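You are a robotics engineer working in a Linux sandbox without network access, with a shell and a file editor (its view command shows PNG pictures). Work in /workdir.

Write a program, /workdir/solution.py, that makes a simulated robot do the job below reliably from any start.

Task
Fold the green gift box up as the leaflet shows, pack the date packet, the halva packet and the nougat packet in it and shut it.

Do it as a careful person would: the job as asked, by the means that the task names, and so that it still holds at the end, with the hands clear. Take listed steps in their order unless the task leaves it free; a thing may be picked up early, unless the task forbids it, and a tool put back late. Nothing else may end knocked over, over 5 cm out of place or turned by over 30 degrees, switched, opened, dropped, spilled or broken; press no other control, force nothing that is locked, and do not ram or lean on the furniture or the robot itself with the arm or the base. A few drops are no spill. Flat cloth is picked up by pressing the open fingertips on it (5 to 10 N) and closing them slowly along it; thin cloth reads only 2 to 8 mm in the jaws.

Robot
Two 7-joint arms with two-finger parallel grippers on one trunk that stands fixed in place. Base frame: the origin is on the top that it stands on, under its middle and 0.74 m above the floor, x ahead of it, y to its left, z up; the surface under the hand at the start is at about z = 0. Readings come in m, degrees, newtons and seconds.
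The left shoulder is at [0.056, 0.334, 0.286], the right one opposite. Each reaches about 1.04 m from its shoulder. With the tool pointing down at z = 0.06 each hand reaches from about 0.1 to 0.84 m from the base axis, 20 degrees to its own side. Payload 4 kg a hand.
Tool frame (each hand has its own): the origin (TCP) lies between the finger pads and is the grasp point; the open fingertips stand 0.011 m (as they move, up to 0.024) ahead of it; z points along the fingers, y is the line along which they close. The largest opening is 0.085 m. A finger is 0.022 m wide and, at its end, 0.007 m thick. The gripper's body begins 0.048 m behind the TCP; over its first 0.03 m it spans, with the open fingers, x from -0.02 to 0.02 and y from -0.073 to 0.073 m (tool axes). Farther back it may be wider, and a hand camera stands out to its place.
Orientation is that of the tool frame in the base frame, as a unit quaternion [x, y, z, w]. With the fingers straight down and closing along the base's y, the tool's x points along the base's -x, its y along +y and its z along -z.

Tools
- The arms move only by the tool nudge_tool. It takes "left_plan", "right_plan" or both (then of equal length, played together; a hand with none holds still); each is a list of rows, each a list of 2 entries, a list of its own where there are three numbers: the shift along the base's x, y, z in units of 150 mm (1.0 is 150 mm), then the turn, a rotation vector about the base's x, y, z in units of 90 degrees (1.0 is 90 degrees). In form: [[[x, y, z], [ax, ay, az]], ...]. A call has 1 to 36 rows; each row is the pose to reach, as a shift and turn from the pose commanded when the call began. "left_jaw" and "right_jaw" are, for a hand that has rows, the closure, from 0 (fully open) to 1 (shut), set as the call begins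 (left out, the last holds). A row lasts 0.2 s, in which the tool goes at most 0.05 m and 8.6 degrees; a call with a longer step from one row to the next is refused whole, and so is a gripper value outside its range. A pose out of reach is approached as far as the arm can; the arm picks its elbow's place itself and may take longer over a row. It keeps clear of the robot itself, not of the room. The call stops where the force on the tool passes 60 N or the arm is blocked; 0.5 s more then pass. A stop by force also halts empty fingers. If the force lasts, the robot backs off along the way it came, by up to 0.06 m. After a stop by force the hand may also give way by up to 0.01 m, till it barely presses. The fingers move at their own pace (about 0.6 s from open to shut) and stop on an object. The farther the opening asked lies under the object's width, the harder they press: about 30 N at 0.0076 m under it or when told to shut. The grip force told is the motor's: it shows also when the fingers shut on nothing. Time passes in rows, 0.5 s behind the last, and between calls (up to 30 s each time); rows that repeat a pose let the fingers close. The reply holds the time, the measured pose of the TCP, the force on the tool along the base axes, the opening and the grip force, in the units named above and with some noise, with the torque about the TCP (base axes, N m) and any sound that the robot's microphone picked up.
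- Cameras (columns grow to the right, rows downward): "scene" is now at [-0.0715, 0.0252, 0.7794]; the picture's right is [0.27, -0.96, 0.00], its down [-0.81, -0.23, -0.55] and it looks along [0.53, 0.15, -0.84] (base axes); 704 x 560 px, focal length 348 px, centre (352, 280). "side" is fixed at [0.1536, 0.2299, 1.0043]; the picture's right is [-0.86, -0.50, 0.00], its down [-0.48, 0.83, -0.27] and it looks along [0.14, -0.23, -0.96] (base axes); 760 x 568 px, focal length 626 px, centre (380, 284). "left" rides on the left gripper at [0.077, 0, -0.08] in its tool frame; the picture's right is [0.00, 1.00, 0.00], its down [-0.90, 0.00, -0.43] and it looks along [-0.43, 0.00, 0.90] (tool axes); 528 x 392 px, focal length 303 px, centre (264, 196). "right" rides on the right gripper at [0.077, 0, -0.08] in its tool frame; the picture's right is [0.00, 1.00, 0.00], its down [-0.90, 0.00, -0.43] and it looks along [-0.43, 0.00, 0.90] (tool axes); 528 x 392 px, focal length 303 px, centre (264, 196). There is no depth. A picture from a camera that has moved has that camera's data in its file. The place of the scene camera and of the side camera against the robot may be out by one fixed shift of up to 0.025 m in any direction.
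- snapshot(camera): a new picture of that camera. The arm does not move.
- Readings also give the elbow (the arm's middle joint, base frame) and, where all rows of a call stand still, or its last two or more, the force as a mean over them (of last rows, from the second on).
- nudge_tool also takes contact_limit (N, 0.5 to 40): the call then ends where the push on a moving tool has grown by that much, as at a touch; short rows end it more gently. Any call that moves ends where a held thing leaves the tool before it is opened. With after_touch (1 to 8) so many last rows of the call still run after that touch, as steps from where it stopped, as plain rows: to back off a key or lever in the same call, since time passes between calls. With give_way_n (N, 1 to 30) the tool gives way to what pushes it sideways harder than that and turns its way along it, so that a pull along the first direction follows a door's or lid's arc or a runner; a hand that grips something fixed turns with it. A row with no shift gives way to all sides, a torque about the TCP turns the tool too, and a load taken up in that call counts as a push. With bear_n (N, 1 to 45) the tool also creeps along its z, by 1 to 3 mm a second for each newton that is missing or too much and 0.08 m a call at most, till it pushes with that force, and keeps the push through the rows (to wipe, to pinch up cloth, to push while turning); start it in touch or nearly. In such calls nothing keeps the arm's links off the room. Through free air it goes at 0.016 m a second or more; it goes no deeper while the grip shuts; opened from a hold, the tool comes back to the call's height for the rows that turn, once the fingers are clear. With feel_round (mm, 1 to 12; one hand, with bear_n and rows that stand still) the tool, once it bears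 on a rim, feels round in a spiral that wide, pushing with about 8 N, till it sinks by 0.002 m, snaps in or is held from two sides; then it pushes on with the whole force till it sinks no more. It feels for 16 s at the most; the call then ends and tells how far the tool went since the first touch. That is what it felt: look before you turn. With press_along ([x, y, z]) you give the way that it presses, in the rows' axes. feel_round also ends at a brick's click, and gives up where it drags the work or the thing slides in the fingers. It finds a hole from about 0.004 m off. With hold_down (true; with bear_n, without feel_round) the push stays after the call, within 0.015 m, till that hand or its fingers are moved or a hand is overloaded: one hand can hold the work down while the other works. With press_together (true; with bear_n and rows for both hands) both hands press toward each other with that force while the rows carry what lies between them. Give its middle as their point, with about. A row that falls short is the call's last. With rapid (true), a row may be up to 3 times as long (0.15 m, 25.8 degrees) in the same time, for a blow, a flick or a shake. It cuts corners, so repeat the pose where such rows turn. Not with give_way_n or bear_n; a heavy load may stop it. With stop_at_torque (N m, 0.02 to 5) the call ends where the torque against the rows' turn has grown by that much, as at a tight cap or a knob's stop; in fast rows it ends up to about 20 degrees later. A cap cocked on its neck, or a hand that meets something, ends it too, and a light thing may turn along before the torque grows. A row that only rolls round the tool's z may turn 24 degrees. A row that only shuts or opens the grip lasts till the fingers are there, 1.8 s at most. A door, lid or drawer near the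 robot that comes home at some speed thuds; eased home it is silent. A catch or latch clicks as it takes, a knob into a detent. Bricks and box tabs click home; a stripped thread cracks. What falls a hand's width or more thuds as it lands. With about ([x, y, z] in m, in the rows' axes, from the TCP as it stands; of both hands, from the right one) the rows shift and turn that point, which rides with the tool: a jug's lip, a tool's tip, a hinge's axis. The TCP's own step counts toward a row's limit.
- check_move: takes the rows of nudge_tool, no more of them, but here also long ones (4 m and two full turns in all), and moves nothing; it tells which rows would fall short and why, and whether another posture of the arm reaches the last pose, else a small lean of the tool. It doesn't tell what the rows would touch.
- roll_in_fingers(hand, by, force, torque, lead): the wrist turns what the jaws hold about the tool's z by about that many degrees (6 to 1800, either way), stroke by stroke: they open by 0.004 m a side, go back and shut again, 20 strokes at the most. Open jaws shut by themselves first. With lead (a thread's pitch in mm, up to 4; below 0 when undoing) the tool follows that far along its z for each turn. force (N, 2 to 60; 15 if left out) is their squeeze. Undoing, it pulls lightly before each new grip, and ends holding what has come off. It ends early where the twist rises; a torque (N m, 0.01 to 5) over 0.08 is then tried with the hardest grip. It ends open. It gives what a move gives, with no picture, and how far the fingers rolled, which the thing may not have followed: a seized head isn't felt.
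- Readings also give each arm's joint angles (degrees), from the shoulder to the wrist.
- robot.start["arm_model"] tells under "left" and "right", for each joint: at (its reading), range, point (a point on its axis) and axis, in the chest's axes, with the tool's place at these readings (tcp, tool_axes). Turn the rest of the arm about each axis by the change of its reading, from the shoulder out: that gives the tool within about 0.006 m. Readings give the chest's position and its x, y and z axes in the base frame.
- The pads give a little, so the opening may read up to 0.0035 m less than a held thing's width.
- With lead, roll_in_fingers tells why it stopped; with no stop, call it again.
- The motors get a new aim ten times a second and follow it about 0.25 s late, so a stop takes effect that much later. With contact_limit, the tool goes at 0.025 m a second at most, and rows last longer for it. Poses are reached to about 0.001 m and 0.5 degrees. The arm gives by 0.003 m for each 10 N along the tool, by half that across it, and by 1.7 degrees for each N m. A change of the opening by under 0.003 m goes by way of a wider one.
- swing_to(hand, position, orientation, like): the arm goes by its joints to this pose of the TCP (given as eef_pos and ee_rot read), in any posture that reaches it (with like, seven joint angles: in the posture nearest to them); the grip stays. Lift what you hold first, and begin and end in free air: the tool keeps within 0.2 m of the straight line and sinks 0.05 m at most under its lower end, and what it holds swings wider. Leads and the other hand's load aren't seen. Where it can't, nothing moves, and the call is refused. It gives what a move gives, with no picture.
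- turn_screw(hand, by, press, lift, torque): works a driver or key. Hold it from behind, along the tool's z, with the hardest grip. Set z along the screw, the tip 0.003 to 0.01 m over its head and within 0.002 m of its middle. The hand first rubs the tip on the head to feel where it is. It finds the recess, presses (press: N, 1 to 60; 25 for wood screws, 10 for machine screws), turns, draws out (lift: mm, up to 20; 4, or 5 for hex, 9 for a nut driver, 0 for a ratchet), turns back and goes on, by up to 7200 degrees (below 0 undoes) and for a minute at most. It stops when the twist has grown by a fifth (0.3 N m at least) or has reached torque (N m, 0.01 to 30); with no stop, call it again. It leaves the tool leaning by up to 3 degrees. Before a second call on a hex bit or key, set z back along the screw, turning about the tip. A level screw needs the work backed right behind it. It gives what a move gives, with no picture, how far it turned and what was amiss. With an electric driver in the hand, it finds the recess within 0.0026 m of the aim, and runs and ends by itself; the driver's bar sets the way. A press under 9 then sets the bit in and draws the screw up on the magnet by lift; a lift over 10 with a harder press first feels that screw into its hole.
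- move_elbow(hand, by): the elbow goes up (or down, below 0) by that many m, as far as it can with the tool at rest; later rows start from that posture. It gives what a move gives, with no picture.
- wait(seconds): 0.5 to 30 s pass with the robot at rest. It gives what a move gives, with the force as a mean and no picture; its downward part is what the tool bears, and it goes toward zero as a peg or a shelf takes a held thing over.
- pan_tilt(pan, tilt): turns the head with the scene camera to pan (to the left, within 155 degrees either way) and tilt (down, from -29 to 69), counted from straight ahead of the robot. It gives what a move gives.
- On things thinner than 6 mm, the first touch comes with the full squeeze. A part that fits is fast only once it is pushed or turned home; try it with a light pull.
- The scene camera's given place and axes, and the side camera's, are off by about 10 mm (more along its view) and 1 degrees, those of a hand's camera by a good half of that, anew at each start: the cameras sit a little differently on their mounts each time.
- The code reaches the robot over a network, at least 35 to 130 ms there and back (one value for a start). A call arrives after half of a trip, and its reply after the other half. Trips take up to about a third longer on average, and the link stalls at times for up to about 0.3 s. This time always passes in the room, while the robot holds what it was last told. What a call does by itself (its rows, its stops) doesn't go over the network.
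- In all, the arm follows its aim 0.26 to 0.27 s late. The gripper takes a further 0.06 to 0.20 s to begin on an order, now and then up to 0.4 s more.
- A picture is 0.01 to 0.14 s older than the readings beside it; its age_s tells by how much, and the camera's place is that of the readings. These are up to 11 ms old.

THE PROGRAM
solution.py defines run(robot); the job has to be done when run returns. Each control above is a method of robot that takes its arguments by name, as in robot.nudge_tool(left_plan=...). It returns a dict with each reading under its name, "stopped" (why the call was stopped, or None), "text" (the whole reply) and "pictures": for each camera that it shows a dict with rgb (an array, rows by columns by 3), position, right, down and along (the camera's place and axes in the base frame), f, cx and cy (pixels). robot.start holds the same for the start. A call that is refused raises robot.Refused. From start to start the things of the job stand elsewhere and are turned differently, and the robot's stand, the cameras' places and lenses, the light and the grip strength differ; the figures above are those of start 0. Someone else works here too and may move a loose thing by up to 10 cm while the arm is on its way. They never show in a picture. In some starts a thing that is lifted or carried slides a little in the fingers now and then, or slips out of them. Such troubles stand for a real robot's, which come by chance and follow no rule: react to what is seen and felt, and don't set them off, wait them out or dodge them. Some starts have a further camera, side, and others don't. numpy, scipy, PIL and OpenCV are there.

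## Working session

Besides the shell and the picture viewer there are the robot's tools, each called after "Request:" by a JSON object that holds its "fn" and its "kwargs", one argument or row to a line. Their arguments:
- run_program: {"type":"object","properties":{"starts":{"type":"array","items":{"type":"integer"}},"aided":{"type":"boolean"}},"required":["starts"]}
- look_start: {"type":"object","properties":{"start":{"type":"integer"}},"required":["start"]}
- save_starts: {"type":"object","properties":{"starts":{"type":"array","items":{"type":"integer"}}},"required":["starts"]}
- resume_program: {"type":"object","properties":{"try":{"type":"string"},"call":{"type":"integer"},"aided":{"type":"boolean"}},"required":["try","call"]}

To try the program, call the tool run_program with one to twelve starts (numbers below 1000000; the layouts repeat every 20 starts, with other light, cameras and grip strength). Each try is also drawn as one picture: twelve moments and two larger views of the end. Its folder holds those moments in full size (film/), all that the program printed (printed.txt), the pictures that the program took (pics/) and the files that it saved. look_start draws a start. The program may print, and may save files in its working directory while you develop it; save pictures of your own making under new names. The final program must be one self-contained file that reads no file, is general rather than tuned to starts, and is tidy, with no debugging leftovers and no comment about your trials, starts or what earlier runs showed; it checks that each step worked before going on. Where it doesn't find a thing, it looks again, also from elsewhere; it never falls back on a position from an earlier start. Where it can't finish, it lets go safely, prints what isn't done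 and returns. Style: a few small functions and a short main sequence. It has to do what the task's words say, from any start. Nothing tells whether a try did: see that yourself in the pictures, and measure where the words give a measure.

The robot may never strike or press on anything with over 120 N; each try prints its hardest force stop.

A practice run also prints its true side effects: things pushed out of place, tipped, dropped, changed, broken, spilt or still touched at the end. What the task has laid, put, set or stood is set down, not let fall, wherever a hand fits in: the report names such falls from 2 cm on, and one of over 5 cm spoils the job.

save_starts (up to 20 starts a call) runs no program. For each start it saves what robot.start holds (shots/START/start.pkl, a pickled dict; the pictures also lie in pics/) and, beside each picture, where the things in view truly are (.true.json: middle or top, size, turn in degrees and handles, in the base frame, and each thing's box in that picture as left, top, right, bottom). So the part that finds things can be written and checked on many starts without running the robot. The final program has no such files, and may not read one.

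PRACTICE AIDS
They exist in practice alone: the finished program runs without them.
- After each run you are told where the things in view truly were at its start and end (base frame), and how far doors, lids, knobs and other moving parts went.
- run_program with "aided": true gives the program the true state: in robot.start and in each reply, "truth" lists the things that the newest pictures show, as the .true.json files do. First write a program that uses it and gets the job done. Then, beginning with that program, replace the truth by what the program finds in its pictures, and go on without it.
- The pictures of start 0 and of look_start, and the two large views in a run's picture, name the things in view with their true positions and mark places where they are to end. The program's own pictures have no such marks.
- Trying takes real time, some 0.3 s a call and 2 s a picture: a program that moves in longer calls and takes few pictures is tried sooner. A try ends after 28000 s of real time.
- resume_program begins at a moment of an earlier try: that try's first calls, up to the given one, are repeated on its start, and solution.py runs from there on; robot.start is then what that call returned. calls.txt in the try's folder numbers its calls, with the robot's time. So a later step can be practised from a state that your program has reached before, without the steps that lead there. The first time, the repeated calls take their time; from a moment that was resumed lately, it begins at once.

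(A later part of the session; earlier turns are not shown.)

```bash
cd /workdir; cat solution.py | sed -n 1,420p
```

```text
"""Fold the green gift box, pack the three packets in it and shut it.

Lengths are in mm, angles in degrees and poses are 4 x 4 matrices. The box frame has its origin under
the middle of the box's floor, x toward the lid, y to the left and z up.
"""
import itertools
import re
from contextlib import suppress
from functools import partial
from typing import NamedTuple

import cv2
import numpy as np
from scipy import ndimage
from scipy.optimize import least_squares
from scipy.spatial.transform import Rotation


class Trouble(Exception):
    """A step did not work."""


# ---------------------------------------------------------------- geometry

def sin(angle):
    return np.sin(np.radians(angle))


def cos(angle):
    return np.cos(np.radians(angle))


def shift(x=0, y=0, z=0):
    pose = np.eye(4)
    pose[:3, 3] = x, y, z
    return pose


def spin(x=0, y=0, z=0):
    pose = np.eye(4)
    pose[:3, :3] = Rotation.from_rotvec(np.radians([x, y, z])).as_matrix()
    return pose


def frame(x, y, yaw):
    return shift(x, y) @ spin(z=yaw)


def place_of(pose):
    return np.array([pose[0, 3], pose[1, 3], np.degrees(np.arctan2(pose[1, 0], pose[0, 0]))])


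def apply(pose, points):
    return np.asarray(points, float) @ pose[:3, :3].T + pose[:3, 3]


def difference(start, end):
    """The shift and the rotation vector that take one pose to another."""
    return end[:3, 3] - start[:3, 3], np.degrees(Rotation.from_matrix(end[:3, :3] @ start[:3, :3].T).as_rotvec())


def between(start, end, part):
    way, turn = difference(start, end)
    return shift(*(start[:3, 3] + part * way)) @ spin(*(part * turn)) @ shift(*-start[:3, 3]) @ start


MIRROR = np.diag([1.0, -1.0, 1.0, 1.0])
SIGN = {'left': 1, 'right': -1}
OTHER = {'left': 'right', 'right': 'left'}


# ---------------------------------------------------------------- the things

def symmetric(half):
    return half + [(x, -y) for x, y in reversed(half)]


def box_panels():
    """Each panel of the blank: its parent, a point on its crease, the crease's axis and its outline."""
    panels = {
        'floor': (None, (0, 0), (0, 0), symmetric([(-59, 98), (59, 98)])),
        'front': ('floor', (-59, 0), (0, 1), symmetric([(-116.5, 95), (-59, 95)])),
        'back': ('floor', (59, 0), (0, -1), symmetric([(59, 95), (117, 95)])),
        'lid': ('back', (117, 0), (0, -1), symmetric([(117, 87), (231.5, 87)])),
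        'flap': ('lid', (231.5, 0), (0, -1), symmetric([(231.5, 82), (262, 82), (276.6, 76), (282.5, 62)]))}
    ear = [(114.5, 95), (112, 125), (98, 149), (66, 149), (62, 145), (62, 95)]
    for side, sign in SIGN.items():
        for name, parent, crease, outline in (
                ('front ear', 'front', 95, [(-x, y) for x, y in ear]),
                ('back ear', 'back', 95, ear),
                ('outer', 'floor', 98, [(-60, 98), (-60, 156), (60, 156), (60, 98)]),
                ('top', f'{side} outer', 156, [(-56, 156), (-56, 163), (56, 163), (56, 156)]),
                ('inner', f'{side} top', 163, [(-56, 163), (-53, 218.5), (53, 218.5), (56, 163)]),
                ('wing', 'lid', 87, [(120, 87), (123, 100), (135, 115), (167, 135), (207, 135), (223, 87)])):
            panels[f'{side} {name}'] = (parent, (0, sign * crease), (sign, 0), [(x, sign * y) for x, y in outline])
    return panels


PANELS = box_panels()


def panel_poses(folds):
    """Each panel's pose in the box frame, with the creases at the angles in folds."""
    poses = {None: np.eye(4)}
    for name, (parent, point, axis, _) in PANELS.items():
        turn = spin(*np.multiply(axis, folds.get(name, 0)))
        poses[name] = poses[parent] @ shift(*point, 1.5) @ turn @ shift(-point[0], -point[1], -1.5)
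    del poses[None]
    return poses


def along_outline(corners, spacing):
    """Points along a polygon's sides, clear of its corners, and the direction of the side at each."""
    points, directions = [], []
    for a, b in zip(corners, np.roll(corners, -1, axis=0)):
        count = max(1, int(np.linalg.norm(b - a) / spacing))
        points += [a + (b - a) * (k + 0.5) / count for k in range(count)]
        directions += [(b - a) / np.linalg.norm(b - a)] * count
    return np.array(points), np.array(directions)


# ---------------------------------------------------------------- seeing

CELL = 4
TABLE = np.stack(np.meshgrid(np.arange(-80, 800, CELL), np.arange(-520, 800, CELL), indexing='ij'), -1)


def balanced(rgb):
    """The picture without its colour cast: its light parts, mostly the table, always get the same tint."""
    lightness = rgb.min(axis=2)
    light = np.median(rgb[lightness >= np.percentile(lightness, 70)], axis=0)
    return (rgb * (light[1] / light * (1.09, 1, 0.86))).astype(np.float32)


class View:
    """A picture and where it was taken from."""

    def __init__(self, picture, camera, mount):
        self.camera = camera
        self.rgb = cv2.GaussianBlur(balanced(picture['rgb']), (0, 0), 0.6)
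        self.focus, self.centre = picture['f'], np.array([picture['cx'], picture['cy']]) - 0.5
        self.nominal = np.eye(4)
        self.nominal[:3] = np.c_[picture['right'], picture['down'], picture['along'], np.multiply(picture['position'], 1000)]
        self.remount(mount)

    def remount(self, mount):
        self.pose = self.nominal @ shift(*mount[:3]) @ spin(*mount[3:])

    def project(self, points):
        local = apply(np.linalg.inv(self.pose), points)
        return self.centre + self.focus * local[..., :2] / np.maximum(local[..., 2:], 1)

    def sample(self, pixels):
        return cv2.remap(self.rgb, pixels.astype(np.float32), None, cv2.INTER_LINEAR)


def greenness(rgb):
    """1 for the box's green, -1 for anything else and 0 where it is too dark to tell."""
    red, green, blue = np.moveaxis(rgb, -1, 0)
    is_green = (green - red > 0.1 * (green + red) + 3) & (green > 1.08 * blue)
    return np.where(is_green, 1, np.where(green > 55, -1, 0)).astype(np.float32)


def faces_seen(view, box, folds):
    """The corners, in the box frame, of that face of each panel which is turned to the camera."""
    eye = apply(np.linalg.inv(box), view.pose[:3, 3])
    faces = {}
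    for name, pose in panel_poses(folds).items():
        height = 3 * (apply(np.linalg.inv(pose), eye)[2] > 0)
        faces[name] = apply(pose, [(x, y, height) for x, y in PANELS[name][3]])
    return faces


def silhouette(view, box, folds):
    mask = np.zeros(view.rgb.shape[:2], np.uint8)
    for corners in faces_seen(view, box, folds).values():
        cv2.fillPoly(mask, [np.round(view.project(apply(box, corners)) * 16).astype(np.int32)], 1, shift=4)
    return mask


def search_box(view, box, folds, turns):
    """The pose, among these turns and all shifts, at which the box covers the green best. Its floor may be hidden."""
    pixels = view.project(np.dstack([TABLE, np.full(TABLE.shape[:2], 3)])).astype(np.float32)
    green = greenness(view.sample(pixels))
    around = np.stack(np.meshgrid(*[np.arange(-320, 321, CELL)] * 2, indexing='ij'), -1)
    middle = (len(around) // 2,) * 2
    best = -np.inf
    for turn in turns:
        turned = box @ spin(z=turn)
        shape, floor = np.zeros((2, *around.shape[:2]), np.uint8)
        for name, corners in faces_seen(view, turned, folds).items():
            eye, corners = view.pose[:3, 3], apply(turned, corners)
            shadow = eye + (corners - eye) * (eye[2] - 3) / (eye[2] - corners[:, 2:]) - box[:3, 3]
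            for mask in (shape, floor) if name == 'floor' else (shape,):
                cv2.fillPoly(mask, [np.round(shadow[:, 1::-1] / CELL + middle).astype(np.int32)], 1)
        pattern = 2.0 * shape - floor - cv2.dilate(shape, np.ones((11, 11)))
        score = cv2.filter2D(green, -1, pattern, borderType=cv2.BORDER_CONSTANT)
        if score.max() > best:
            best = score.max()
            found = frame(*TABLE[np.unravel_index(score.argmax(), score.shape)], place_of(turned)[2])
    return found


def box_edges(view, box, folds, reach):
    """Points on the box's firm outline, the pixels at which the picture shows them, and the outline's normals."""
    loose = ('ear', 'lid', 'wing', 'flap') if 'back' in folds else ('front ear',) if folds else ()
    loose += tuple(name for name, angle in folds.items() if angle < 80)
    sides = [along_outline(corners, 4) for name, corners in faces_seen(view, box, folds).items() if not name.endswith(loose)]
    points, directions = (np.vstack(part) for part in zip(*sides))
    pixels = view.project(apply(box, points))
    normals = (view.project(apply(box, points + directions)) - pixels) @ [[0, 1], [-1, 0]]
    normals /= np.linalg.norm(normals, axis=1, keepdims=True)
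    steps = np.arange(-reach, reach + 0.1, 0.5)
    lines = (pixels[:, None] + normals[:, None] * steps[:, None]).astype(np.float32)
    covered = cv2.remap(silhouette(view, box, folds), lines, None, cv2.INTER_NEAREST)
    flip = covered[:, -1] == 1
    normals[flip], lines[flip], covered[flip] = -normals[flip], lines[flip, ::-1], covered[flip, ::-1]
    colours = view.sample(lines)
    good = (covered == (steps < 0))[:, abs(steps) > 1.6].all(axis=1)
    good &= (greenness(colours[:, 0]) > 0) & (greenness(colours[:, -1]) < 0)
    level = (colours[..., 1] - colours[..., 0])[good]
    level = (level - level[:, -1:]) / np.maximum(level[:, :1] - level[:, -1:], 1)
    offsets = np.clip(3 * level - 1, 0, 1).sum(axis=1) * 0.5 - reach - 0.25
    return points[good], pixels[good] + normals[good] * offsets[:, None], normals[good]


def fit_box(views, guesses, folds, mounts=()):
    """The box's pose from its outline in the views, and how many points fit. Also corrects the given cameras' mounts."""
    values = np.concatenate([place_of(guesses[-1]), *(mounts[camera] for camera in mounts)])
    doubt = np.concatenate([[1e4] * 3, *([15] * 3 + [1] * 3 if camera == 'scene' else [5] * 3 + [0.6] * 3 for camera in mounts)])

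    def misfit(values, edges):
        for camera, mount in zip(mounts, values[3:].reshape(-1, 6)):
            mounts[camera] = mount
            for view in views:
                if view.camera == camera:
                    view.remount(mount)
        gaps = [((view.project(apply(frame(*values[:3]), points)) - pixels) * normals).sum(axis=1)
                for view, (points, pixels, normals) in zip(views, edges)]
        return np.concatenate(gaps + [values / doubt])

    for reach, slack in ((9, 3), (6, 1), (4, 0.4), (4, 0.4)):
        edges = [box_edges(view, guess, folds, reach) for view, guess in zip(views, guesses)]
        values = least_squares(misfit, values, args=(edges,), loss='cauchy', f_scale=slack, x_scale='jac').x
        gaps = misfit(values, edges)
        guesses = [frame(*values[:3])] * len(views)
    return guesses[0], np.sum(abs(gaps) < 1)


class Packet(NamedTuple):
    """A packet's name, its size as it lies, how its shades differ from the table's, and how high the fingertips stay on it."""
    name: str
    size: tuple
    contrast: tuple
    grip_height: float
    pose: np.ndarray = None


PACKETS = (Packet('date', (85, 45, 22), (-0.5, 0.7, 0.55), 4),
           Packet('halva', (70, 45, 20), (0.18, 0.05, 0.17), 4),
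           Packet('nougat', (80, 34, 20), (-0.05, 0.6, -0.42), 9))
GLARE = np.array([0.4, -0.1, -0.25])


def shades(rgb):
    """Brightness, redness and yellowness, on a scale at which the light only adds to them."""
    red, green, blue = np.moveaxis(np.log(rgb + 4), -1, 0)
    return np.stack([green, 3 * (red - green), 3 * (green - blue)], -1)


def rectangle(length, width, height=0):
    return np.array([(x, y, height) for x, y in symmetric([(-length / 2, width / 2), (length / 2, width / 2)])])


def packet_scores(view, packet, centres, yaw, gap):
    """How well the packet's rim shows in the picture if it lies at each of the centres; 1 at best."""
    points, directions = along_outline(apply(spin(z=yaw), rectangle(*packet.size))[:, :2], 3.5 * gap)
    outward, rim = directions @ [[0, 1], [-1, 0]], centres[:, None] + points
    hidden = ((view.pose[:2, 3] - rim) * outward).sum(axis=2) < 0
    inside = view.sample(view.project(np.dstack([rim - gap * outward, np.full(hidden.shape, packet.size[2])])))
    outside = view.sample(view.project(np.dstack([rim + gap * outward, packet.size[2] * hidden])))
    likeness = []
    for wanted in (np.array(packet.contrast), 0.45 * np.array(packet.contrast) + 0.55 * GLARE):
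        contrast = (shades(inside) - shades(outside)) / (wanted @ wanted)
        likeness.append(np.tanh(1.5 * contrast @ wanted) / (1 + (np.cross(contrast, wanted) ** 2).sum(axis=2)))
    return np.maximum(likeness[0], 0.8 * likeness[1]).mean(axis=1)


def search_packet(view, packet, centres):
    """The best score for the packet near any of the centres, and the packet with that pose."""
    yaws, best = np.arange(0, 180, 12), 0
    for gap, spread in ((4, 1.5), (2.5, 0.5), (1.5, 0)):
        scores = np.array([packet_scores(view, packet, centres, yaw, gap) for yaw in yaws])
        turn, index = np.unravel_index(scores.argmax(), scores.shape)
        best, pose = max(best, scores.max()), frame(*centres[index], yaws[turn])
        centres = centres[index] + spread * np.array(list(itertools.product(range(-5, 6), repeat=2)))
        yaws = yaws[turn] + 2 * spread * np.arange(-4, 5)
    return best, packet._replace(pose=pose)


def around(pose, reach, spacing=4):
    return pose[:2, 3] + np.array(list(itertools.product(range(-reach, reach + 1, spacing), repeat=2)))


def bare_table(view, box):
    """The cells of TABLE that are under the flat blank, or around it and not cut off by an edge in the picture."""
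    fine, coarse = (cv2.GaussianBlur(shades(view.rgb) * (1, 0.5, 0.5), (0, 0), blur) for blur in (1, 1.8))
    pixels = view.project(np.dstack([TABLE, np.zeros(TABLE.shape[:2])])).astype(np.float32)
    edges = cv2.remap(cv2.dilate(np.linalg.norm(fine - coarse, axis=2), np.ones((2, 2))), pixels, None, cv2.INTER_LINEAR)
    blank = ndimage.binary_dilation(cv2.remap(silhouette(view, box, {}), pixels, None, cv2.INTER_NEAREST), iterations=3)
    smooth = ndimage.binary_opening((edges < 0.013) & ~blank, np.ones((4, 4)))
    regions = ndimage.label(smooth)[0]
    labels, contact = np.unique(regions[ndimage.binary_dilation(blank, iterations=3)], return_counts=True)
    things = ~blank & ~np.isin(regions, labels[(labels > 0) & (contact > 20)])
    return ~ndimage.binary_opening(things, np.ones((4, 4)))


# ---------------------------------------------------------------- the hand's ways, in the box frame

SHUT = 4
HIGH = 245


class Move(NamedTuple):
    """One hand's poses and opening, the longest step of a row, a wait or a lasting push at the end, and a force limit."""
    hand: str
    path: list
    opening: float = None
    step: float = 45
    wait: float = 0
    push: float = 0
    limit: float = None


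def mirrored(moves):
    return [move._replace(hand=OTHER[move.hand], path=[MIRROR @ pose @ MIRROR for pose in move.path]) for move in moves]


def tool(yaw=0, lean_x=0, lean_y=0):
    """The hand pointing down, turned by yaw, with its body leaning toward x and y."""
    return spin(-lean_y, lean_x) @ spin(z=yaw) @ spin(y=180)


def finger_length(opening):
    """How far the fingertips stand ahead of the TCP."""
    return np.sqrt(57.5 ** 2 - (opening / 2 - 5.5) ** 2) - 33.1


def at(point, attitude, opening=0, x=0, y=0):
    """The pose that has the spot (x, y) at the level of the fingertips on the point."""
    return shift(*point) @ attitude @ shift(-x, -y, -finger_length(opening))


def over(pose):
    return shift(z=max(0, HIGH - pose[2, 3])) @ pose


def press_floor(point, attitude, force):
    pose = at((*point, 5), attitude)
    return [Move('left', [over(pose), shift(z=25) @ pose], SHUT), Move('left', [pose], push=force)], [Move('left', [over(pose)])]


def pinch_wall(x):
    pose = at((x, 94.5, 32), tool())
    clear = shift(z=90) @ pose
    grip = [Move('left', [over(clear), clear, pose], 30), Move('left', [pose] * 4, 2), Move('left', [shift(z=-1) @ pose])]
    return grip, [Move('left', [pose] * 2, 26), Move('left', [over(clear)])]


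def press_rim():
    """Two fingertips bear on the outer edge of the side's top, clear of the lid and its wing."""
    pose = at((0, 92.5, 64), tool(270, 0, 22), 50, x=-11)
    clear = pose @ shift(z=-25)
    return [Move('left', [over(clear), clear], 50), Move('left', [pose], push=12)], [Move('left', [clear, over(clear)])]


class Crease:
    """Poses for two fingertips side by side at a flat panel's crease. Here x points from the panel across the crease."""

    def __init__(self, origin, length, opening, yaw):
        self.origin, self.length, self.opening, self.yaw = origin, length, opening, yaw

    def tips(self, first, second=None, lean=0):
        """The fingertips' leading edges at these (x, z)."""
        first, second = np.array(first), np.array(first if second is None else second)
        twist, tilt = np.degrees(np.arcsin((first - second) / (self.opening + 7)))
        x, z = (first + second) / 2
        attitude = spin(z=-twist) @ spin(x=tilt) @ tool(self.yaw, -lean)
        return self.origin @ at((x, 0, z), attitude, self.opening, x=-11 * cos(self.yaw))

    @staticmethod
    def face(angle, radius, gap=1.5):
        """A point on the underside of the panel when it is raised by that angle."""
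        return -radius * cos(angle) - gap * sin(angle), 1.5 + radius * sin(angle) - gap * cos(angle)

    def get_under(self, hand, press, rise, aside=0):
        """One fingertip rubs the edge upward, the other slips under it, then the first follows."""
        near, far, inside = -self.length - 5, -self.length - 14, press - self.length
        start = self.tips((near, 8), (far, 8))
        yield Move(hand, [shift(y=aside) @ over(start), shift(z=70) @ start, start], self.opening)
        low = -0.5
        yield Move(hand, [self.tips(*pair) for pair in (
            ((near, low), (far, low)), ((inside, low), (near, low)), ((inside, rise), (near, low)),
            ((inside, rise), (inside, low)), ((near + 2, rise), (inside + 1, low)),
            ((near + 2, low), (inside + 1, low)), ((inside, low), (inside, low)))], step=8)

    def carry(self, angle, up, press, lean):
        """The panel's edge rests on the fingers' flanks, that far up from their tips."""
        x = -self.length * cos(angle) + up * sin(lean) + press * cos(lean)
        return self.tips((x, self.length * sin(angle) - up * cos(lean) + press * sin(lean) / 2), lean=lean)

    def overfold(self, hand, angle, lean, last_lean):
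        """Holds the wall far over, so that it springs back to upright."""
        yield Move(hand, [self.tips(self.face(a, 45), lean=lean) for a in (110, 130, 150, angle)], step=15, wait=10)
        back = zip((150, 130, 110, 90, 70), np.interp((0, 0, 1, 2, 4), (0, 4), (lean, last_lean)))
        yield Move(hand, [self.tips(self.face(a, 45), lean=b) for a, b in back], step=30)

    def stride(self, angle, start, end, lean):
        """The fingertips step down the panel one after the other."""
        old, new = ([self.face(angle, radius, gap) for gap in (1.5, 11.5)] for radius in (start, end))
```

```bash
cd /workdir; cat solution.py | sed -n 420,900p
```

```text
        old, new = ([self.face(angle, radius, gap) for gap in (1.5, 11.5)] for radius in (start, end))
        pairs = (old[0], old[1]), (old[0], new[1]), (old[0], new[0]), (old[1], new[0]), (new[1], new[0]), (new[0], new[0])
        return [self.tips(*pair, lean) for pair in pairs]


def raise_front():
    crease = Crease(frame(-59, 0, 0), 57.5, 85, 0)
    yield from crease.get_under('right', 6, 7, -130)
    rising = ((12, 6, 7, 4), (18, 6, 7, 8), (25, 6, 6, 12), (35, 6, 5, 15), (45, 10, 4, 15), (55, 14, 3, 15))
    upright = [crease.tips(crease.face(angle, 45), lean=20) for angle in (75, 92)]
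    yield Move('right', [crease.carry(*stage) for stage in rising] + upright, step=8)
    yield from crease.overfold('right', 161, 20, 22)
    yield Move('right', [crease.tips((-35, 80)), shift(y=-130) @ over(crease.tips((-35, 80)))])


def raise_back():
    """Lifts wall and lid by the far edge. The hand then turns its camera away from the lid and goes down to the wall."""
    origin = frame(59, 0, 180)
    crease = Crease(origin, 223.5, 85, 180)
    yield from crease.get_under('left', 5, 14)
    rising = ((7, 5, 5), (12, 4.5, 10), (18, 4.5, 15), (25, 4, 17), (35, 3.5, 18), (45, 3, 18), (55, 2, 18), (68, 1, 18))
    yield Move('left', [crease.carry(angle, 14, press, lean) for angle, press, lean in rising], step=20)
    x, z = crease.face(75, 198.5)
    yield Move('left', [Crease(origin, 0, 0, 180).tips((x, z), lean=20)], SHUT)
    turning = [origin @ at((x - 10, 0, z + 3), tool(yaw, -20)) for yaw in (240, 300, 360)]
    crease, upright = Crease(origin, 0, 85, 0), crease.face(88, 187.5)
    yield Move('left', turning + [Crease(origin, 0, 0, 0).tips(upright, lean=25)])
    yield Move('left', [crease.tips(upright, lean=25)] * 3, 85)
    down = crease.stride(88, 187.5, 155, 25) + [crease.tips(crease.face(90, 76), lean=25)] + crease.stride(90, 76, 45, 25)
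    yield Move('left', down, step=25)
    yield from crease.overfold('left', 175, 25, 45)
    away = at((240, 0, 130), tool(180, 20))
    yield Move('left', [at((139, 0, 40), tool(180, 45)), away, over(away)])


def fold_ears():
    """The shut fingers sweep each ear far into the box and let it spring back to square."""
    def behind(end, angle, z, lean_x=0, lean_y=0, radius=40):
        yaw = 0.9 * lean_y
        gap = 1.5 + 11 * abs(cos(angle - end * yaw)) + 7 * abs(sin(angle - end * yaw))
        point = end * (59 - radius * sin(angle) + gap * cos(angle)), 95 + radius * cos(angle) + gap * sin(angle), z
        return at(point, tool(yaw, lean_x, lean_y))

    start = at((-108, 122, 14), tool(0, -4))
    yield Move('left', [over(start), start], SHUT)
    sweep = ((0, 14, -4), (25, 18, -5), (50, 24, -5), (75, 31, -3), (95, 35, 0), (115, 30, 4), (135, 24, 8), (156, 18, 8))
    yield Move('left', [behind(-1, *stage) for stage in sweep], step=20, wait=3)
    back = ((135, 16, 8, 3), (115, 14, 8, 10), (95, 13, 8, 15), (65, 13, 8, 15), (55, 90, 8, 15))
    yield Move('left', [behind(-1, *stage) for stage in back], step=30)
    yield Move('left', [at(point, tool(38, 5, 42)) for point in ((20, 185, 80), (112, 175, 50), (112, 132, 24))])
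    sweep = ((-25, 22, 5, 42, 47), (0, 20, 5, 42, 46), (25, 20, 4, 38, 44), (50, 23, 0, 30, 42), (75, 30, -3, 18),
             (95, 35, -5, 8), (115, 30, -8, 3), (135, 24, -8), (160, 18, -8))
    yield Move('left', [behind(1, *stage) for stage in sweep], step=20, wait=3)
    back = ((135, 16, -6), (115, 14, -6, 6), (95, 13, -6, 15), (70, 13, -6, 22))
    away = at((20, 140, 90), tool(20, -10, 20))
    yield Move('left', [behind(1, *stage) for stage in back] + [away, over(at((10, 150, 90), tool(30, 0, 10)))], step=30)


def square_walls():
    """Two fingertips draw the tops of the ears down and together, which stands the front and back walls upright."""
    attitude = tool(90, 0, 5)
    start = at((0, 93, 70), attitude, 68)
    yield Move('left', [over(start), start], 68)
    for opening, z in ((68, 59), (58, 56.5), (48, 55)):
        yield Move('left', [at((0, 93, z), attitude, opening)] * 2, opening, step=10, wait=15 * (opening == 48))
    yield Move('left', [over(at((0, 93, 55), attitude, 48))])


SIDE_CREASE = Crease(frame(0, 98, -90), 123, 56, 180)


def rolled(angle, radius):
    """A point (x, z) on the inner wall when it is rolled by that angle over the upright outer wall."""
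    return (1 + 7 * sin(angle / 2) + radius * sin(angle) - 1.5 * cos(angle),
            59.5 + 7 * cos(angle / 2) + radius * cos(angle) + 1.5 * sin(angle))


def astride_side(point, lean, opening, finger):
    """One finger inside the side and one outside. The tip of the inner (1) or outer (-1) one is at the point (x, z)."""
    return SIDE_CREASE.origin @ at((point[0], 0, point[1]), tool(90, -lean), opening, y=-finger * opening / 2)


def raise_side():
    """Stands the side up, turns the hand astride it and starts the inner wall's roll."""
    def finger(point, turn=90):
        x = point[0] - 11 * cos(turn) - 3.5 * sin(turn)
        return SIDE_CREASE.origin @ at((x, 31.5 * cos(turn), point[1]), tool(180 - turn, -15), 56, y=-31.5)

    yield from SIDE_CREASE.get_under('left', 5, 10)
    rising = ((8, 5, 4), (14, 5, 8), (22, 5, 12), (35, 4, 15), (50, 3, 15), (65, 2, 15))
    upright = Crease.face(80, 106)
    yield Move('left', [SIDE_CREASE.carry(angle, 10, press, lean) for angle, press, lean in rising] +
               [SIDE_CREASE.tips(upright, lean=15)], step=20)
    yield Move('left', [finger(upright, turn) for turn in (30, 60, 90)])
    yield Move('left', [finger(rolled(angle, 42)) for angle in (0, 25, 50, 75, 90, 105)], step=15)


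def catch_side():
    """Stands up a side that has sprung back, creases its top anew and takes it between the fingers."""
    rising, wall = ((-49, 30), (-25, 40), (-14, 46), (-2, 50)), (-2, 50)
    way = [SIDE_CREASE.tips(*pair) for pair in (*zip(rising), (wall, (-2, 73)), (wall, (11, 73)), ((-2, 37), (11, 43)))]
    yield Move('left', [over(way[0])] + way, SIDE_CREASE.opening, step=15, wait=8)
    yield Move('left', [way[-2], shift(y=47) @ way[-2], over(way[0])], step=15)
    way = [astride_side(point, 15, 85, -1) for point in rising]
    yield Move('left', [over(way[0])] + way, 85, step=15)
    for opening, z in ((68, 48), (54, 42)):
        yield Move('left', [astride_side((-2, z), 15, opening, -1)] * 2, opening, step=10)


def tuck_side():
    """Rolls the inner wall over the ears, strokes its tabs into their slots and presses them home."""
    for angle, radius, lean in ((125, 44, 10), (145, 46, 6), (160, 49, 2)):
        opening = (rolled(angle, radius)[0] + 1.5) / cos(lean)
        yield Move('left', [astride_side(rolled(angle, radius), lean, opening, 1)] * 2, opening, step=10)
    strokes = ((21, 88.5, [20] * 2), (15, 91.5, [26] * 3), (8.5, 94.5, [28] * 4 + [1]),
               (16, 94, [8] * 3 + [30]), (6, 94.5, [30] * 4 + [0]), (45, 94, [8] * 3 + [85]))
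    for opening, y, heights in strokes:
        yield Move('left', [at((0, y, z), tool()) for z in heights], opening, step=6, limit=40 if opening < 10 else None)
    yield Move('left', [at((0, 87, 85), tool()), at((0, 87, 66), tool())], SHUT)
    yield Move('left', [at((0, 87, 52), tool())] * 3, step=5)
    yield Move('left', [over(at((0, 87, 100), tool()))])


LEFT = np.array([0, 1.0, 0])
HINGE = np.array([64, 0, 59.3])


def lid_axes(elevation):
    """The way from the lid's hinge to its flap, and the way its inner face looks."""
    return np.array([cos(elevation), 0, sin(elevation)]), np.array([-sin(elevation), 0, cos(elevation)])


def jaws(point, body, closing, camera, opening=0, side=0):
    """The hand with its body, its line of closing and its camera in these directions from the point.

    With side 1 or -1, the point is the tip of that finger instead of the middle between the two.
    """
    x = np.cross(closing, body)
    x *= np.sign(x @ camera) / np.linalg.norm(x)
    attitude = np.eye(4)
    attitude[:3, :3] = np.c_[x, np.cross(x, body), -body]
    return at(point, attitude, opening, y=side * np.sign(attitude[:3, 1] @ closing) * opening / 2)


def fold_wing():
    """Rolls the wing over in the jaws, then squeezes it against the lid."""
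    def pinched(elevation, angle, opening=0, out=0):
        along, inward = lid_axes(elevation)
        wing = cos(angle) * LEFT + sin(angle) * inward
        body = cos(40) * wing + sin(40) * along
        point = HINGE + 66 * along + 87 * LEFT + 24 * wing + out * body
        return jaws(point, body, cos(angle) * inward - sin(angle) * LEFT, along, opening)

    def astride(elevation, angle, radius, opening, out=0, side=1):
        along, inward = lid_axes(elevation)
        body = cos(40) * LEFT + sin(40) * along
        point = HINGE + 68 * along + (87 + radius * cos(angle) + 1.5 * sin(angle)) * LEFT + out * body
        point += (radius * sin(angle) - 1.5 * cos(angle) - 7 * (angle < 85)) * inward
        return jaws(point, body, inward, along, opening, side)

    yield Move('left', [at((80, 180, 230), tool(90)), pinched(48, 0, 60, 70), pinched(48, 0, 60)], 60)
    yield Move('left', [pinched(48, 0)] * 4, 0)
    yield Move('left', [pinched(48 - 10 * k, 128 * k) for k in np.linspace(0, 1, 10)] +
               [pinched(38 + 8 * k, 128 - 62 * k) for k in np.linspace(0, 1, 5)])
    yield Move('left', [pinched(46, 66)] * 3 + [pinched(46, 66, 0, 55), pinched(42, 30, 0, 80)], 30)
    yield Move('left', [astride(34, 66, 34, 42, 50), astride(34, 66, 34, 42)], 42)
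    sweep = ((46, 66, 34), (54, 70, 35), (60, 78, 38), (60, 90, 38), (60, 105, 38))
    yield Move('left', [astride(*stage, 42) for stage in sweep], step=20)
    for angle in (120, 135, 152):
        opening = 38 * sin(angle) - 1.5 * cos(angle) - 0.5
        yield Move('left', [astride(60, angle, 38, opening)] * 2, opening, step=10, wait=8 * (angle == 152))
    for opening in (30, 62):
        yield Move('left', [astride(60, 180, 38, opening, 0, -1)] * 2, opening, step=8)
    away = [astride(elevation, 180, 20, 62, out, -1) for elevation, out in ((60, 0), (48, 0), (48, 90))]
    yield Move('left', away + [at((80, 200, 230), tool(90))], step=20)


def fold_flap():
    """Rolls the flap over in the jaws."""
    body, closing = lid_axes(78)

    def pinched(elevation, angle, radius=26):
        flap, inward = lid_axes(elevation + angle)
        return jaws(HINGE + 114.5 * lid_axes(elevation)[0] + radius * flap - 35 * LEFT, flap, inward, LEFT)

    def astride(elevation, gap=0, out=0):
        point = HINGE + 165 * lid_axes(elevation)[0] + (out - 24) * body - gap * closing - 35 * LEFT
        return jaws(point, body, closing, LEFT, 60, -1)

    yield Move('right', [astride(48, 12, 70), astride(48, 12), astride(55), astride(65), astride(74)], 60)
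    for opening, gap in ((40, 1.5), (20, 1.5), (0, 0)):
        point = HINGE + 114.5 * lid_axes(74)[0] + 26 * body - gap * closing - 35 * LEFT
        yield Move('right', [jaws(point, body, closing, LEFT, opening, -1)] * 2, opening, step=5)
    yield Move('right', [pinched(74, 4)] + [pinched(74 - 52 * k, 4 + 111 * k) for k in np.linspace(0, 1, 9)] +
               [pinched(22 + 26 * k, 115 - 63 * k) for k in np.linspace(0, 1, 5)])
    yield Move('right', [pinched(48, 52)] * 3 + [pinched(48, 52, 80)], 40)


def astride_flap(elevation, tilt, opening=37, inset=None):
    """One finger on the lid and one on the flap, which it keeps bent inward."""
    along, inward = lid_axes(elevation)
    inset = inset or opening * sin(tilt) - (opening * cos(tilt) - 2) * cos(117) / sin(117) - 1.5
    return jaws(HINGE + (114.5 - inset) * along - 1.5 * inward - 35 * LEFT, *lid_axes(elevation - tilt), LEFT, opening, -1)


def on_flap(elevation, angle, direction, opening=37, out=0):
    """One fingertip on the flap's outer face, with the hand's body in that direction."""
    (flap, inward), (body, closing) = lid_axes(elevation + angle), lid_axes(direction)
    point = HINGE + 114.5 * lid_axes(elevation)[0] + 35 * flap - 1.5 * inward - 35 * LEFT
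    return jaws(point - 7 * (flap @ body > 0.1) * closing + out * body, body, closing, LEFT, opening, 1)


def swing_lid():
    """Catches the flap from above and brings the lid over the box."""
    yield Move('right', [on_flap(36, 52, 78, out=75), on_flap(36, 52, 78)], 37)
    rising = [on_flap(*stage, 78) for stage in ((48, 52), (60, 57), (72, 64), (78, 75), (78, 90))]
    yield Move('right', rising + [astride_flap(*stage) for stage in ((78, 0), (90, 6), (102, 12), (112, 17), (120, 21))], step=20)


def tuck_lid(start):
    """Steers the flap in behind the front wall, lets go of it and presses the lid down."""
    sweep = [astride_flap(*stage) for stage in ((128, 25), (140, 31), (152, 36)) if stage[0] > start]
    yield Move('right', sweep + [astride_flap(*stage, 37, 35) for stage in ((158, 42), (163, 52), (168, 66))], step=10)
    yield Move('right', [astride_flap(168, 72, 56, 34)] * 2, 56, step=10)
    yield from press_lid()


def press_lid():
    way = [astride_flap(elevation, elevation - 96, 76, 34) for elevation in (168, 176, 183)]
    yield Move('right', way[:1] + way, 76, step=10, wait=3)
    yield Move('right', [way[0], over(way[0])], step=20)


def catch_lid(elevation):
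    """Bends the flap of a lid that has sprung back with one fingertip, and takes both between the fingers."""
    tilt = np.interp(elevation, (112, 152), (17, 36))
    way = [on_flap(elevation, angle, elevation - tilt, 70, out) for angle, out in ((45, 25), (55, 0), (70, 0), (85, 0), (100, 0))]
    yield Move('right', [over(way[0])] + way, 70, step=15)
    yield Move('right', [on_flap(elevation, 108, elevation - tilt, 52)] * 2, 52, step=10)
    yield Move('right', [astride_flap(elevation, tilt)] * 2, 37, step=10)


def towing(folds):
    """How the box is held to move it: by its front wall or, while flat, in the notches between ears and wings."""
    if folds:
        pose = at((-59, -30, 32), tool(-90))
        grip = [Move('right', [over(pose), pose], 26), Move('right', [pose] * 4, 0)]
        return grip, [Move('right', [pose] * 3 + [over(pose)], 26)]
    pose = at((123.5, 124.5, -2), tool(90))
    way = [shift(-40, 80) @ over(pose), shift(z=80) @ pose, shift(z=12) @ pose, pose, shift(-2.2, -6) @ pose]
    return [[move, *mirrored([move])] for move in (Move('left', way, 0), Move('left', way[3::-1]))]


def slide_packet(hand, side):
    """The shut fingers slide the packet that was just set down toward that side."""
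    way = ((-14, 85), (-14, 8), (16.5, 8), (11, 8), (9, 85))
    poses = [at((4, side * y, z), tool()) for y, z in way]
    return [Move(hand, poses[:1] * 4, SHUT), Move(hand, poses[1:2], step=15),
            Move(hand, poses[2:4], step=4), Move(hand, poses[4:])]


def gather_packets(hand):
    """The shut fingertips bear on each outer packet and draw it away from the side, where a wing comes down."""
    for side, top in ((1, 25), (-1, 23)):
        way = ((52, 85), (52, top + 8), (52, top - 2), (39, top - 2), (39, 85))
        poses = [at((4, side * y, z), tool()) for y, z in way]
        yield from (Move(hand, poses[:1] * 3 + poses[1:2], SHUT), Move(hand, poses[2:4], step=3), Move(hand, poses[4:]))


class Step(NamedTuple):
    """A step of the leaflet.

    It has the moves by which one hand holds the box, those that follow, those that follow instead when the card
    has sprung back, the creases' angles after it and the number of tabs that click.
    """
    name: str
    hold: list
    work: list
    again: list
    folds: dict
    clicks: int = 0


def step(name, holding, work, folds, side='left', again=None, clicks=0):
    """Steps are written for the left of the box; those on the right are their mirror images."""
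    work = list(work)
    parts = [holding[0], work + holding[1], (again or work) + holding[1]]
    folds = {crease.format(side): angle for crease, angle in folds.items()}
    return Step(name.format(side), *(parts if side == 'left' else map(mirrored, parts)), folds, clicks)


def side_step(holding, side):
    folds = {'{} outer': 90, '{} top': 90, '{} inner': 90}
    return step('fold the {} side', holding, [*raise_side(), *tuck_side()], folds, side, [*catch_side(), *tuck_side()], 2)


def by_right(holding):
    return [mirrored(moves) for moves in holding]


ON_FLOOR = press_floor((0, 55), tool(265, 5, 12), 20)
EARS = {'{} front ear': 90, '{} back ear': 90}
FOLDING = (
    (step('raise the front wall', press_floor((22, 0), tool(180, 12), 25), raise_front(),
          {'front': 90, 'left front ear': -29, 'right front ear': -29}),
     step('raise the back wall', by_right(press_floor((-28, 0), tool(), 28)), raise_back(),
          {'back': 85, 'lid': -37, 'left back ear': -28, 'right back ear': -28})),
    (step('fold the {} ears in', by_right(ON_FLOOR), fold_ears(), EARS),),
    (step('fold the {} ears in', by_right(ON_FLOOR), [*fold_ears(), *square_walls()], EARS, 'right'),
     side_step(by_right(ON_FLOOR), 'right')),
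    (side_step(by_right(pinch_wall(0)), 'left'),),
    (step('fold the {} wing', by_right(pinch_wall(0)), fold_wing(), {'{} wing': 92}),),
    (step('fold the {} wing', by_right(pinch_wall(0)), fold_wing(), {'{} wing': 92}, 'right'),
     step('fold the flap', pinch_wall(-35), fold_flap(), {'flap': 53})))
PACKING = tuple(Step('pack', [], slide_packet(hand, sign), [], {}) for hand, sign in SIGN.items())
SHUTTING = (step('shut the lid', press_rim(), [*swing_lid(), *tuck_lid(120)], {}),)
LID_SHAPES = [{'lid': lid, 'flap': flap}
              for lid, flap in ((95, 90), (85, 90), (74, 90), (60, 55), (46, 55), (30, 55), (5, 55), (-37, 53))]


# ---------------------------------------------------------------- moving

SHOULDER = {hand: np.array([58, 334 * sign, 286]) for hand, sign in SIGN.items()}
HOME = {'left': at((350, 520, 226), tool(135)), 'right': at((330, -250, 226), tool(-135))}
POSTURE = {'left': [-40, 10, -10, 110, 0, 60, 77], 'right': [10, 5, -10, 118, 0, 55, 28]}


def in_rows(start, goals, step):
    """Divides the hands' ways into rows that are short enough."""
    rows = []
    for goal in goals:
        lengths = np.linalg.norm([difference(a, b) for a, b in zip(start, goal)], axis=2)
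        count = max(1, int(np.ceil(np.max(lengths / (step, min(8, step / 2))))))
        rows += [[between(a, b, k / count) for a, b in zip(start, goal)] for k in range(1, count + 1)]
        start = goal
    return rows


class Arms:
    """Moves the hands through poses in the base frame and keeps the last readings."""

    def __init__(self, robot):
        self.robot, self.reply, self.clicks = robot, robot.start, 0
        self.aims = {hand: self.pose(hand) for hand in SIGN}

    def pose(self, hand):
        pose = shift(*np.multiply(self.reply[f'{hand}_eef_pos'], 1000))
        pose[:3, :3] = Rotation.from_quat(self.reply[f'{hand}_ee_rot']).as_matrix()
        return pose

    def opening(self, hand):
        return 1000 * self.reply[f'{hand}_opening']

    def plan(self, hand, poses):
        return [np.divide(difference(self.aims[hand], pose), [[150], [90]]).tolist() for pose in poses]

    def can_go(self, hand, poses):
        return 'every row is in reach' in self.robot.check_move(**{f'{hand}_plan': self.plan(hand, poses)})['text']

    def go(self, paths, step=45, opening=None, **options):
        """Returns True if the way ended early at the touch that contact_limit asks for."""
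        if opening is not None:
            options.update({f'{hand}_jaw': float(np.clip(1 - opening / 85, 0, 1)) for hand in paths})
        rows = list(zip(*paths.values()))
        while rows:
            rows = in_rows([self.aims[hand] for hand in paths], rows, step)
            done = min(len(rows), 22)
            plans = {f'{hand}_plan': self.plan(hand, poses) for hand, poses in zip(paths, zip(*rows[:done]))}
            self.reply = self.robot.nudge_tool(**plans, **options)
            self.clicks += ' '.join(re.findall('heard:.*', self.reply['text'])).count('click')
            stop = self.reply['stopped']
            self.aims.update(zip(paths, map(self.pose, paths) if stop or 'bear_n' in options else rows[done - 1]))
            if stop and 'held thing left' in stop:
                done = int(re.search(r'row (\d+)', stop).group(1)) - 1
            elif stop and 'contact_limit' in options:
                return True
            elif stop or re.search('out of reach|would meet', self.reply['text']):
                self.aims.update({hand: self.pose(hand) for hand in paths})
                raise Trouble(stop or 'a hand cannot get where it should')
            rows = rows[done:]
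        return False

    def perform(self, moves, box=np.eye(4)):
        for move in moves:
            path = [box @ pose for pose in move.path]
            self.go({move.hand: path}, move.step, move.opening, **{'contact_limit': move.limit} if move.limit else {})
            if move.push:
                self.go({move.hand: path[-1:] * 6}, bear_n=move.push, hold_down=True, press_along=[0, 0, -1])
            if move.wait:
                self.reply = self.robot.wait(seconds=move.wait)

    def go_home(self, turning=True):
        """Lifts the hands, takes them out of the picture and gives the arms their usual posture."""
        ends = {hand: HOME[hand] if turning else shift(*difference(aim, HOME[hand])[0]) @ aim for hand, aim in self.aims.items()}
        self.go({hand: [over(self.aims[hand])] for hand in SIGN})
        with suppress(Trouble):
            self.go({hand: [ends[hand]] for hand in SIGN})
        for hand, pose in HOME.items():
            self.reply = self.robot.swing_to(hand=hand, position=(pose[:3, 3] / 1000).tolist(), like=POSTURE[hand],
                                             orientation=Rotation.from_matrix(pose[:3, :3]).as_quat().tolist())
        self.aims = {hand: self.pose(hand) for hand in SIGN}

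    def let_go(self, hands):
        """Opens the hands while it lifts them, one after the other."""
        for hand in hands:
            self.aims[hand] = pose = self.pose(hand)
            with suppress(Trouble):
                self.go({hand: [pose] * 3 + [shift(z=20) @ pose]}, 20, self.opening(hand) + 15)
                self.go({hand: [self.aims[hand]] * 2 + [over(pose)]}, 20, self.opening(hand) + 30)


class Eyes:
    """Takes pictures, with each camera's mount corrected as far as it is known."""

    def __init__(self, robot):
        self.robot = robot
        self.mounts = {camera: np.zeros(6) for camera in ('scene', 'left', 'right')}

    def view(self, camera='scene'):
        return View(self.robot.snapshot(camera=camera)['pictures'][camera], camera, self.mounts[camera])


def look_around(arms, eyes, hand, point):
    """Pictures of the table from three sides, as near to a point as the hand reaches."""
    views, way = [], np.subtract(point[:2], SHOULDER[hand][:2])
    point = SHOULDER[hand][:2] + way * min(1, 620 / np.linalg.norm(way))
    for yaw in (225, 135, 45):
        arms.go({hand: [at((*point, HIGH), tool(SIGN[hand] * yaw))]}, opening=85)
        views.append(eyes.view(hand))
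    arms.go_home()
    return views


def locate(view, box, folds):
    """The box's pose: near where it was or where its green is, whichever fits the outline better."""
    guesses = box, search_box(view, box, folds, range(-30, 31, 2))
    box, count = max((fit_box([view], [guess], folds) for guess in guesses), key=lambda fit: fit[1])
    if count < 25:
        raise Trouble('the outline of the box is not in sight')
    return box


def compare(view, box, folds, ignored):
    """How many pixels disagree with the box so folded, how many it covers, and where it then lies."""
    with suppress(Trouble):
        box = locate(view, box, folds)
    green, covered = greenness(view.rgb), silhouette(view, box, folds) > 0
    patches = ndimage.label(green > 0)[0]
    card = (green > 0) & np.isin(patches, patches[covered])
    with_print = ndimage.binary_fill_holes(ndimage.binary_closing(card, iterations=3))
    return ndimage.binary_opening(np.where(covered, (green < 0) & ~with_print, card) & ~ignored).sum(), covered.sum(), box


def apart(first, second):
    """How far two poses are apart, with a degree counted as a millimetre."""
    return np.linalg.norm(difference(first, second))


def calibrate(arms, eyes):
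    """Finds the flat blank, and corrects all cameras by looking at it from several sides."""
    for _ in range(3):
        views = [eyes.view()]
        guess = search_box(views[0], np.eye(4), {}, range(-180, 180, 3))
        for hand, sign in SIGN.items():
            views += look_around(arms, eyes, hand, apply(guess, (90, sign * 70, 0)))
        if apart(locate(views[0], guess, {}), locate(eyes.view(), guess, {})) < 2:
            return fit_box(views, [search_box(view, guess, {}, range(-6, 7, 2)) for view in views], {}, eyes.mounts)[0]
    raise Trouble('the blank does not lie still')


# ---------------------------------------------------------------- choosing places

UPPER_ARM, FOREARM, WRIST = 420.8, 314.3, 309


def unit(vectors):
    return vectors / np.linalg.norm(vectors, axis=-1, keepdims=True)


def shortfall(margin, wanted):
    return 4 * np.maximum(0, 1 - margin / wanted) ** 2
```

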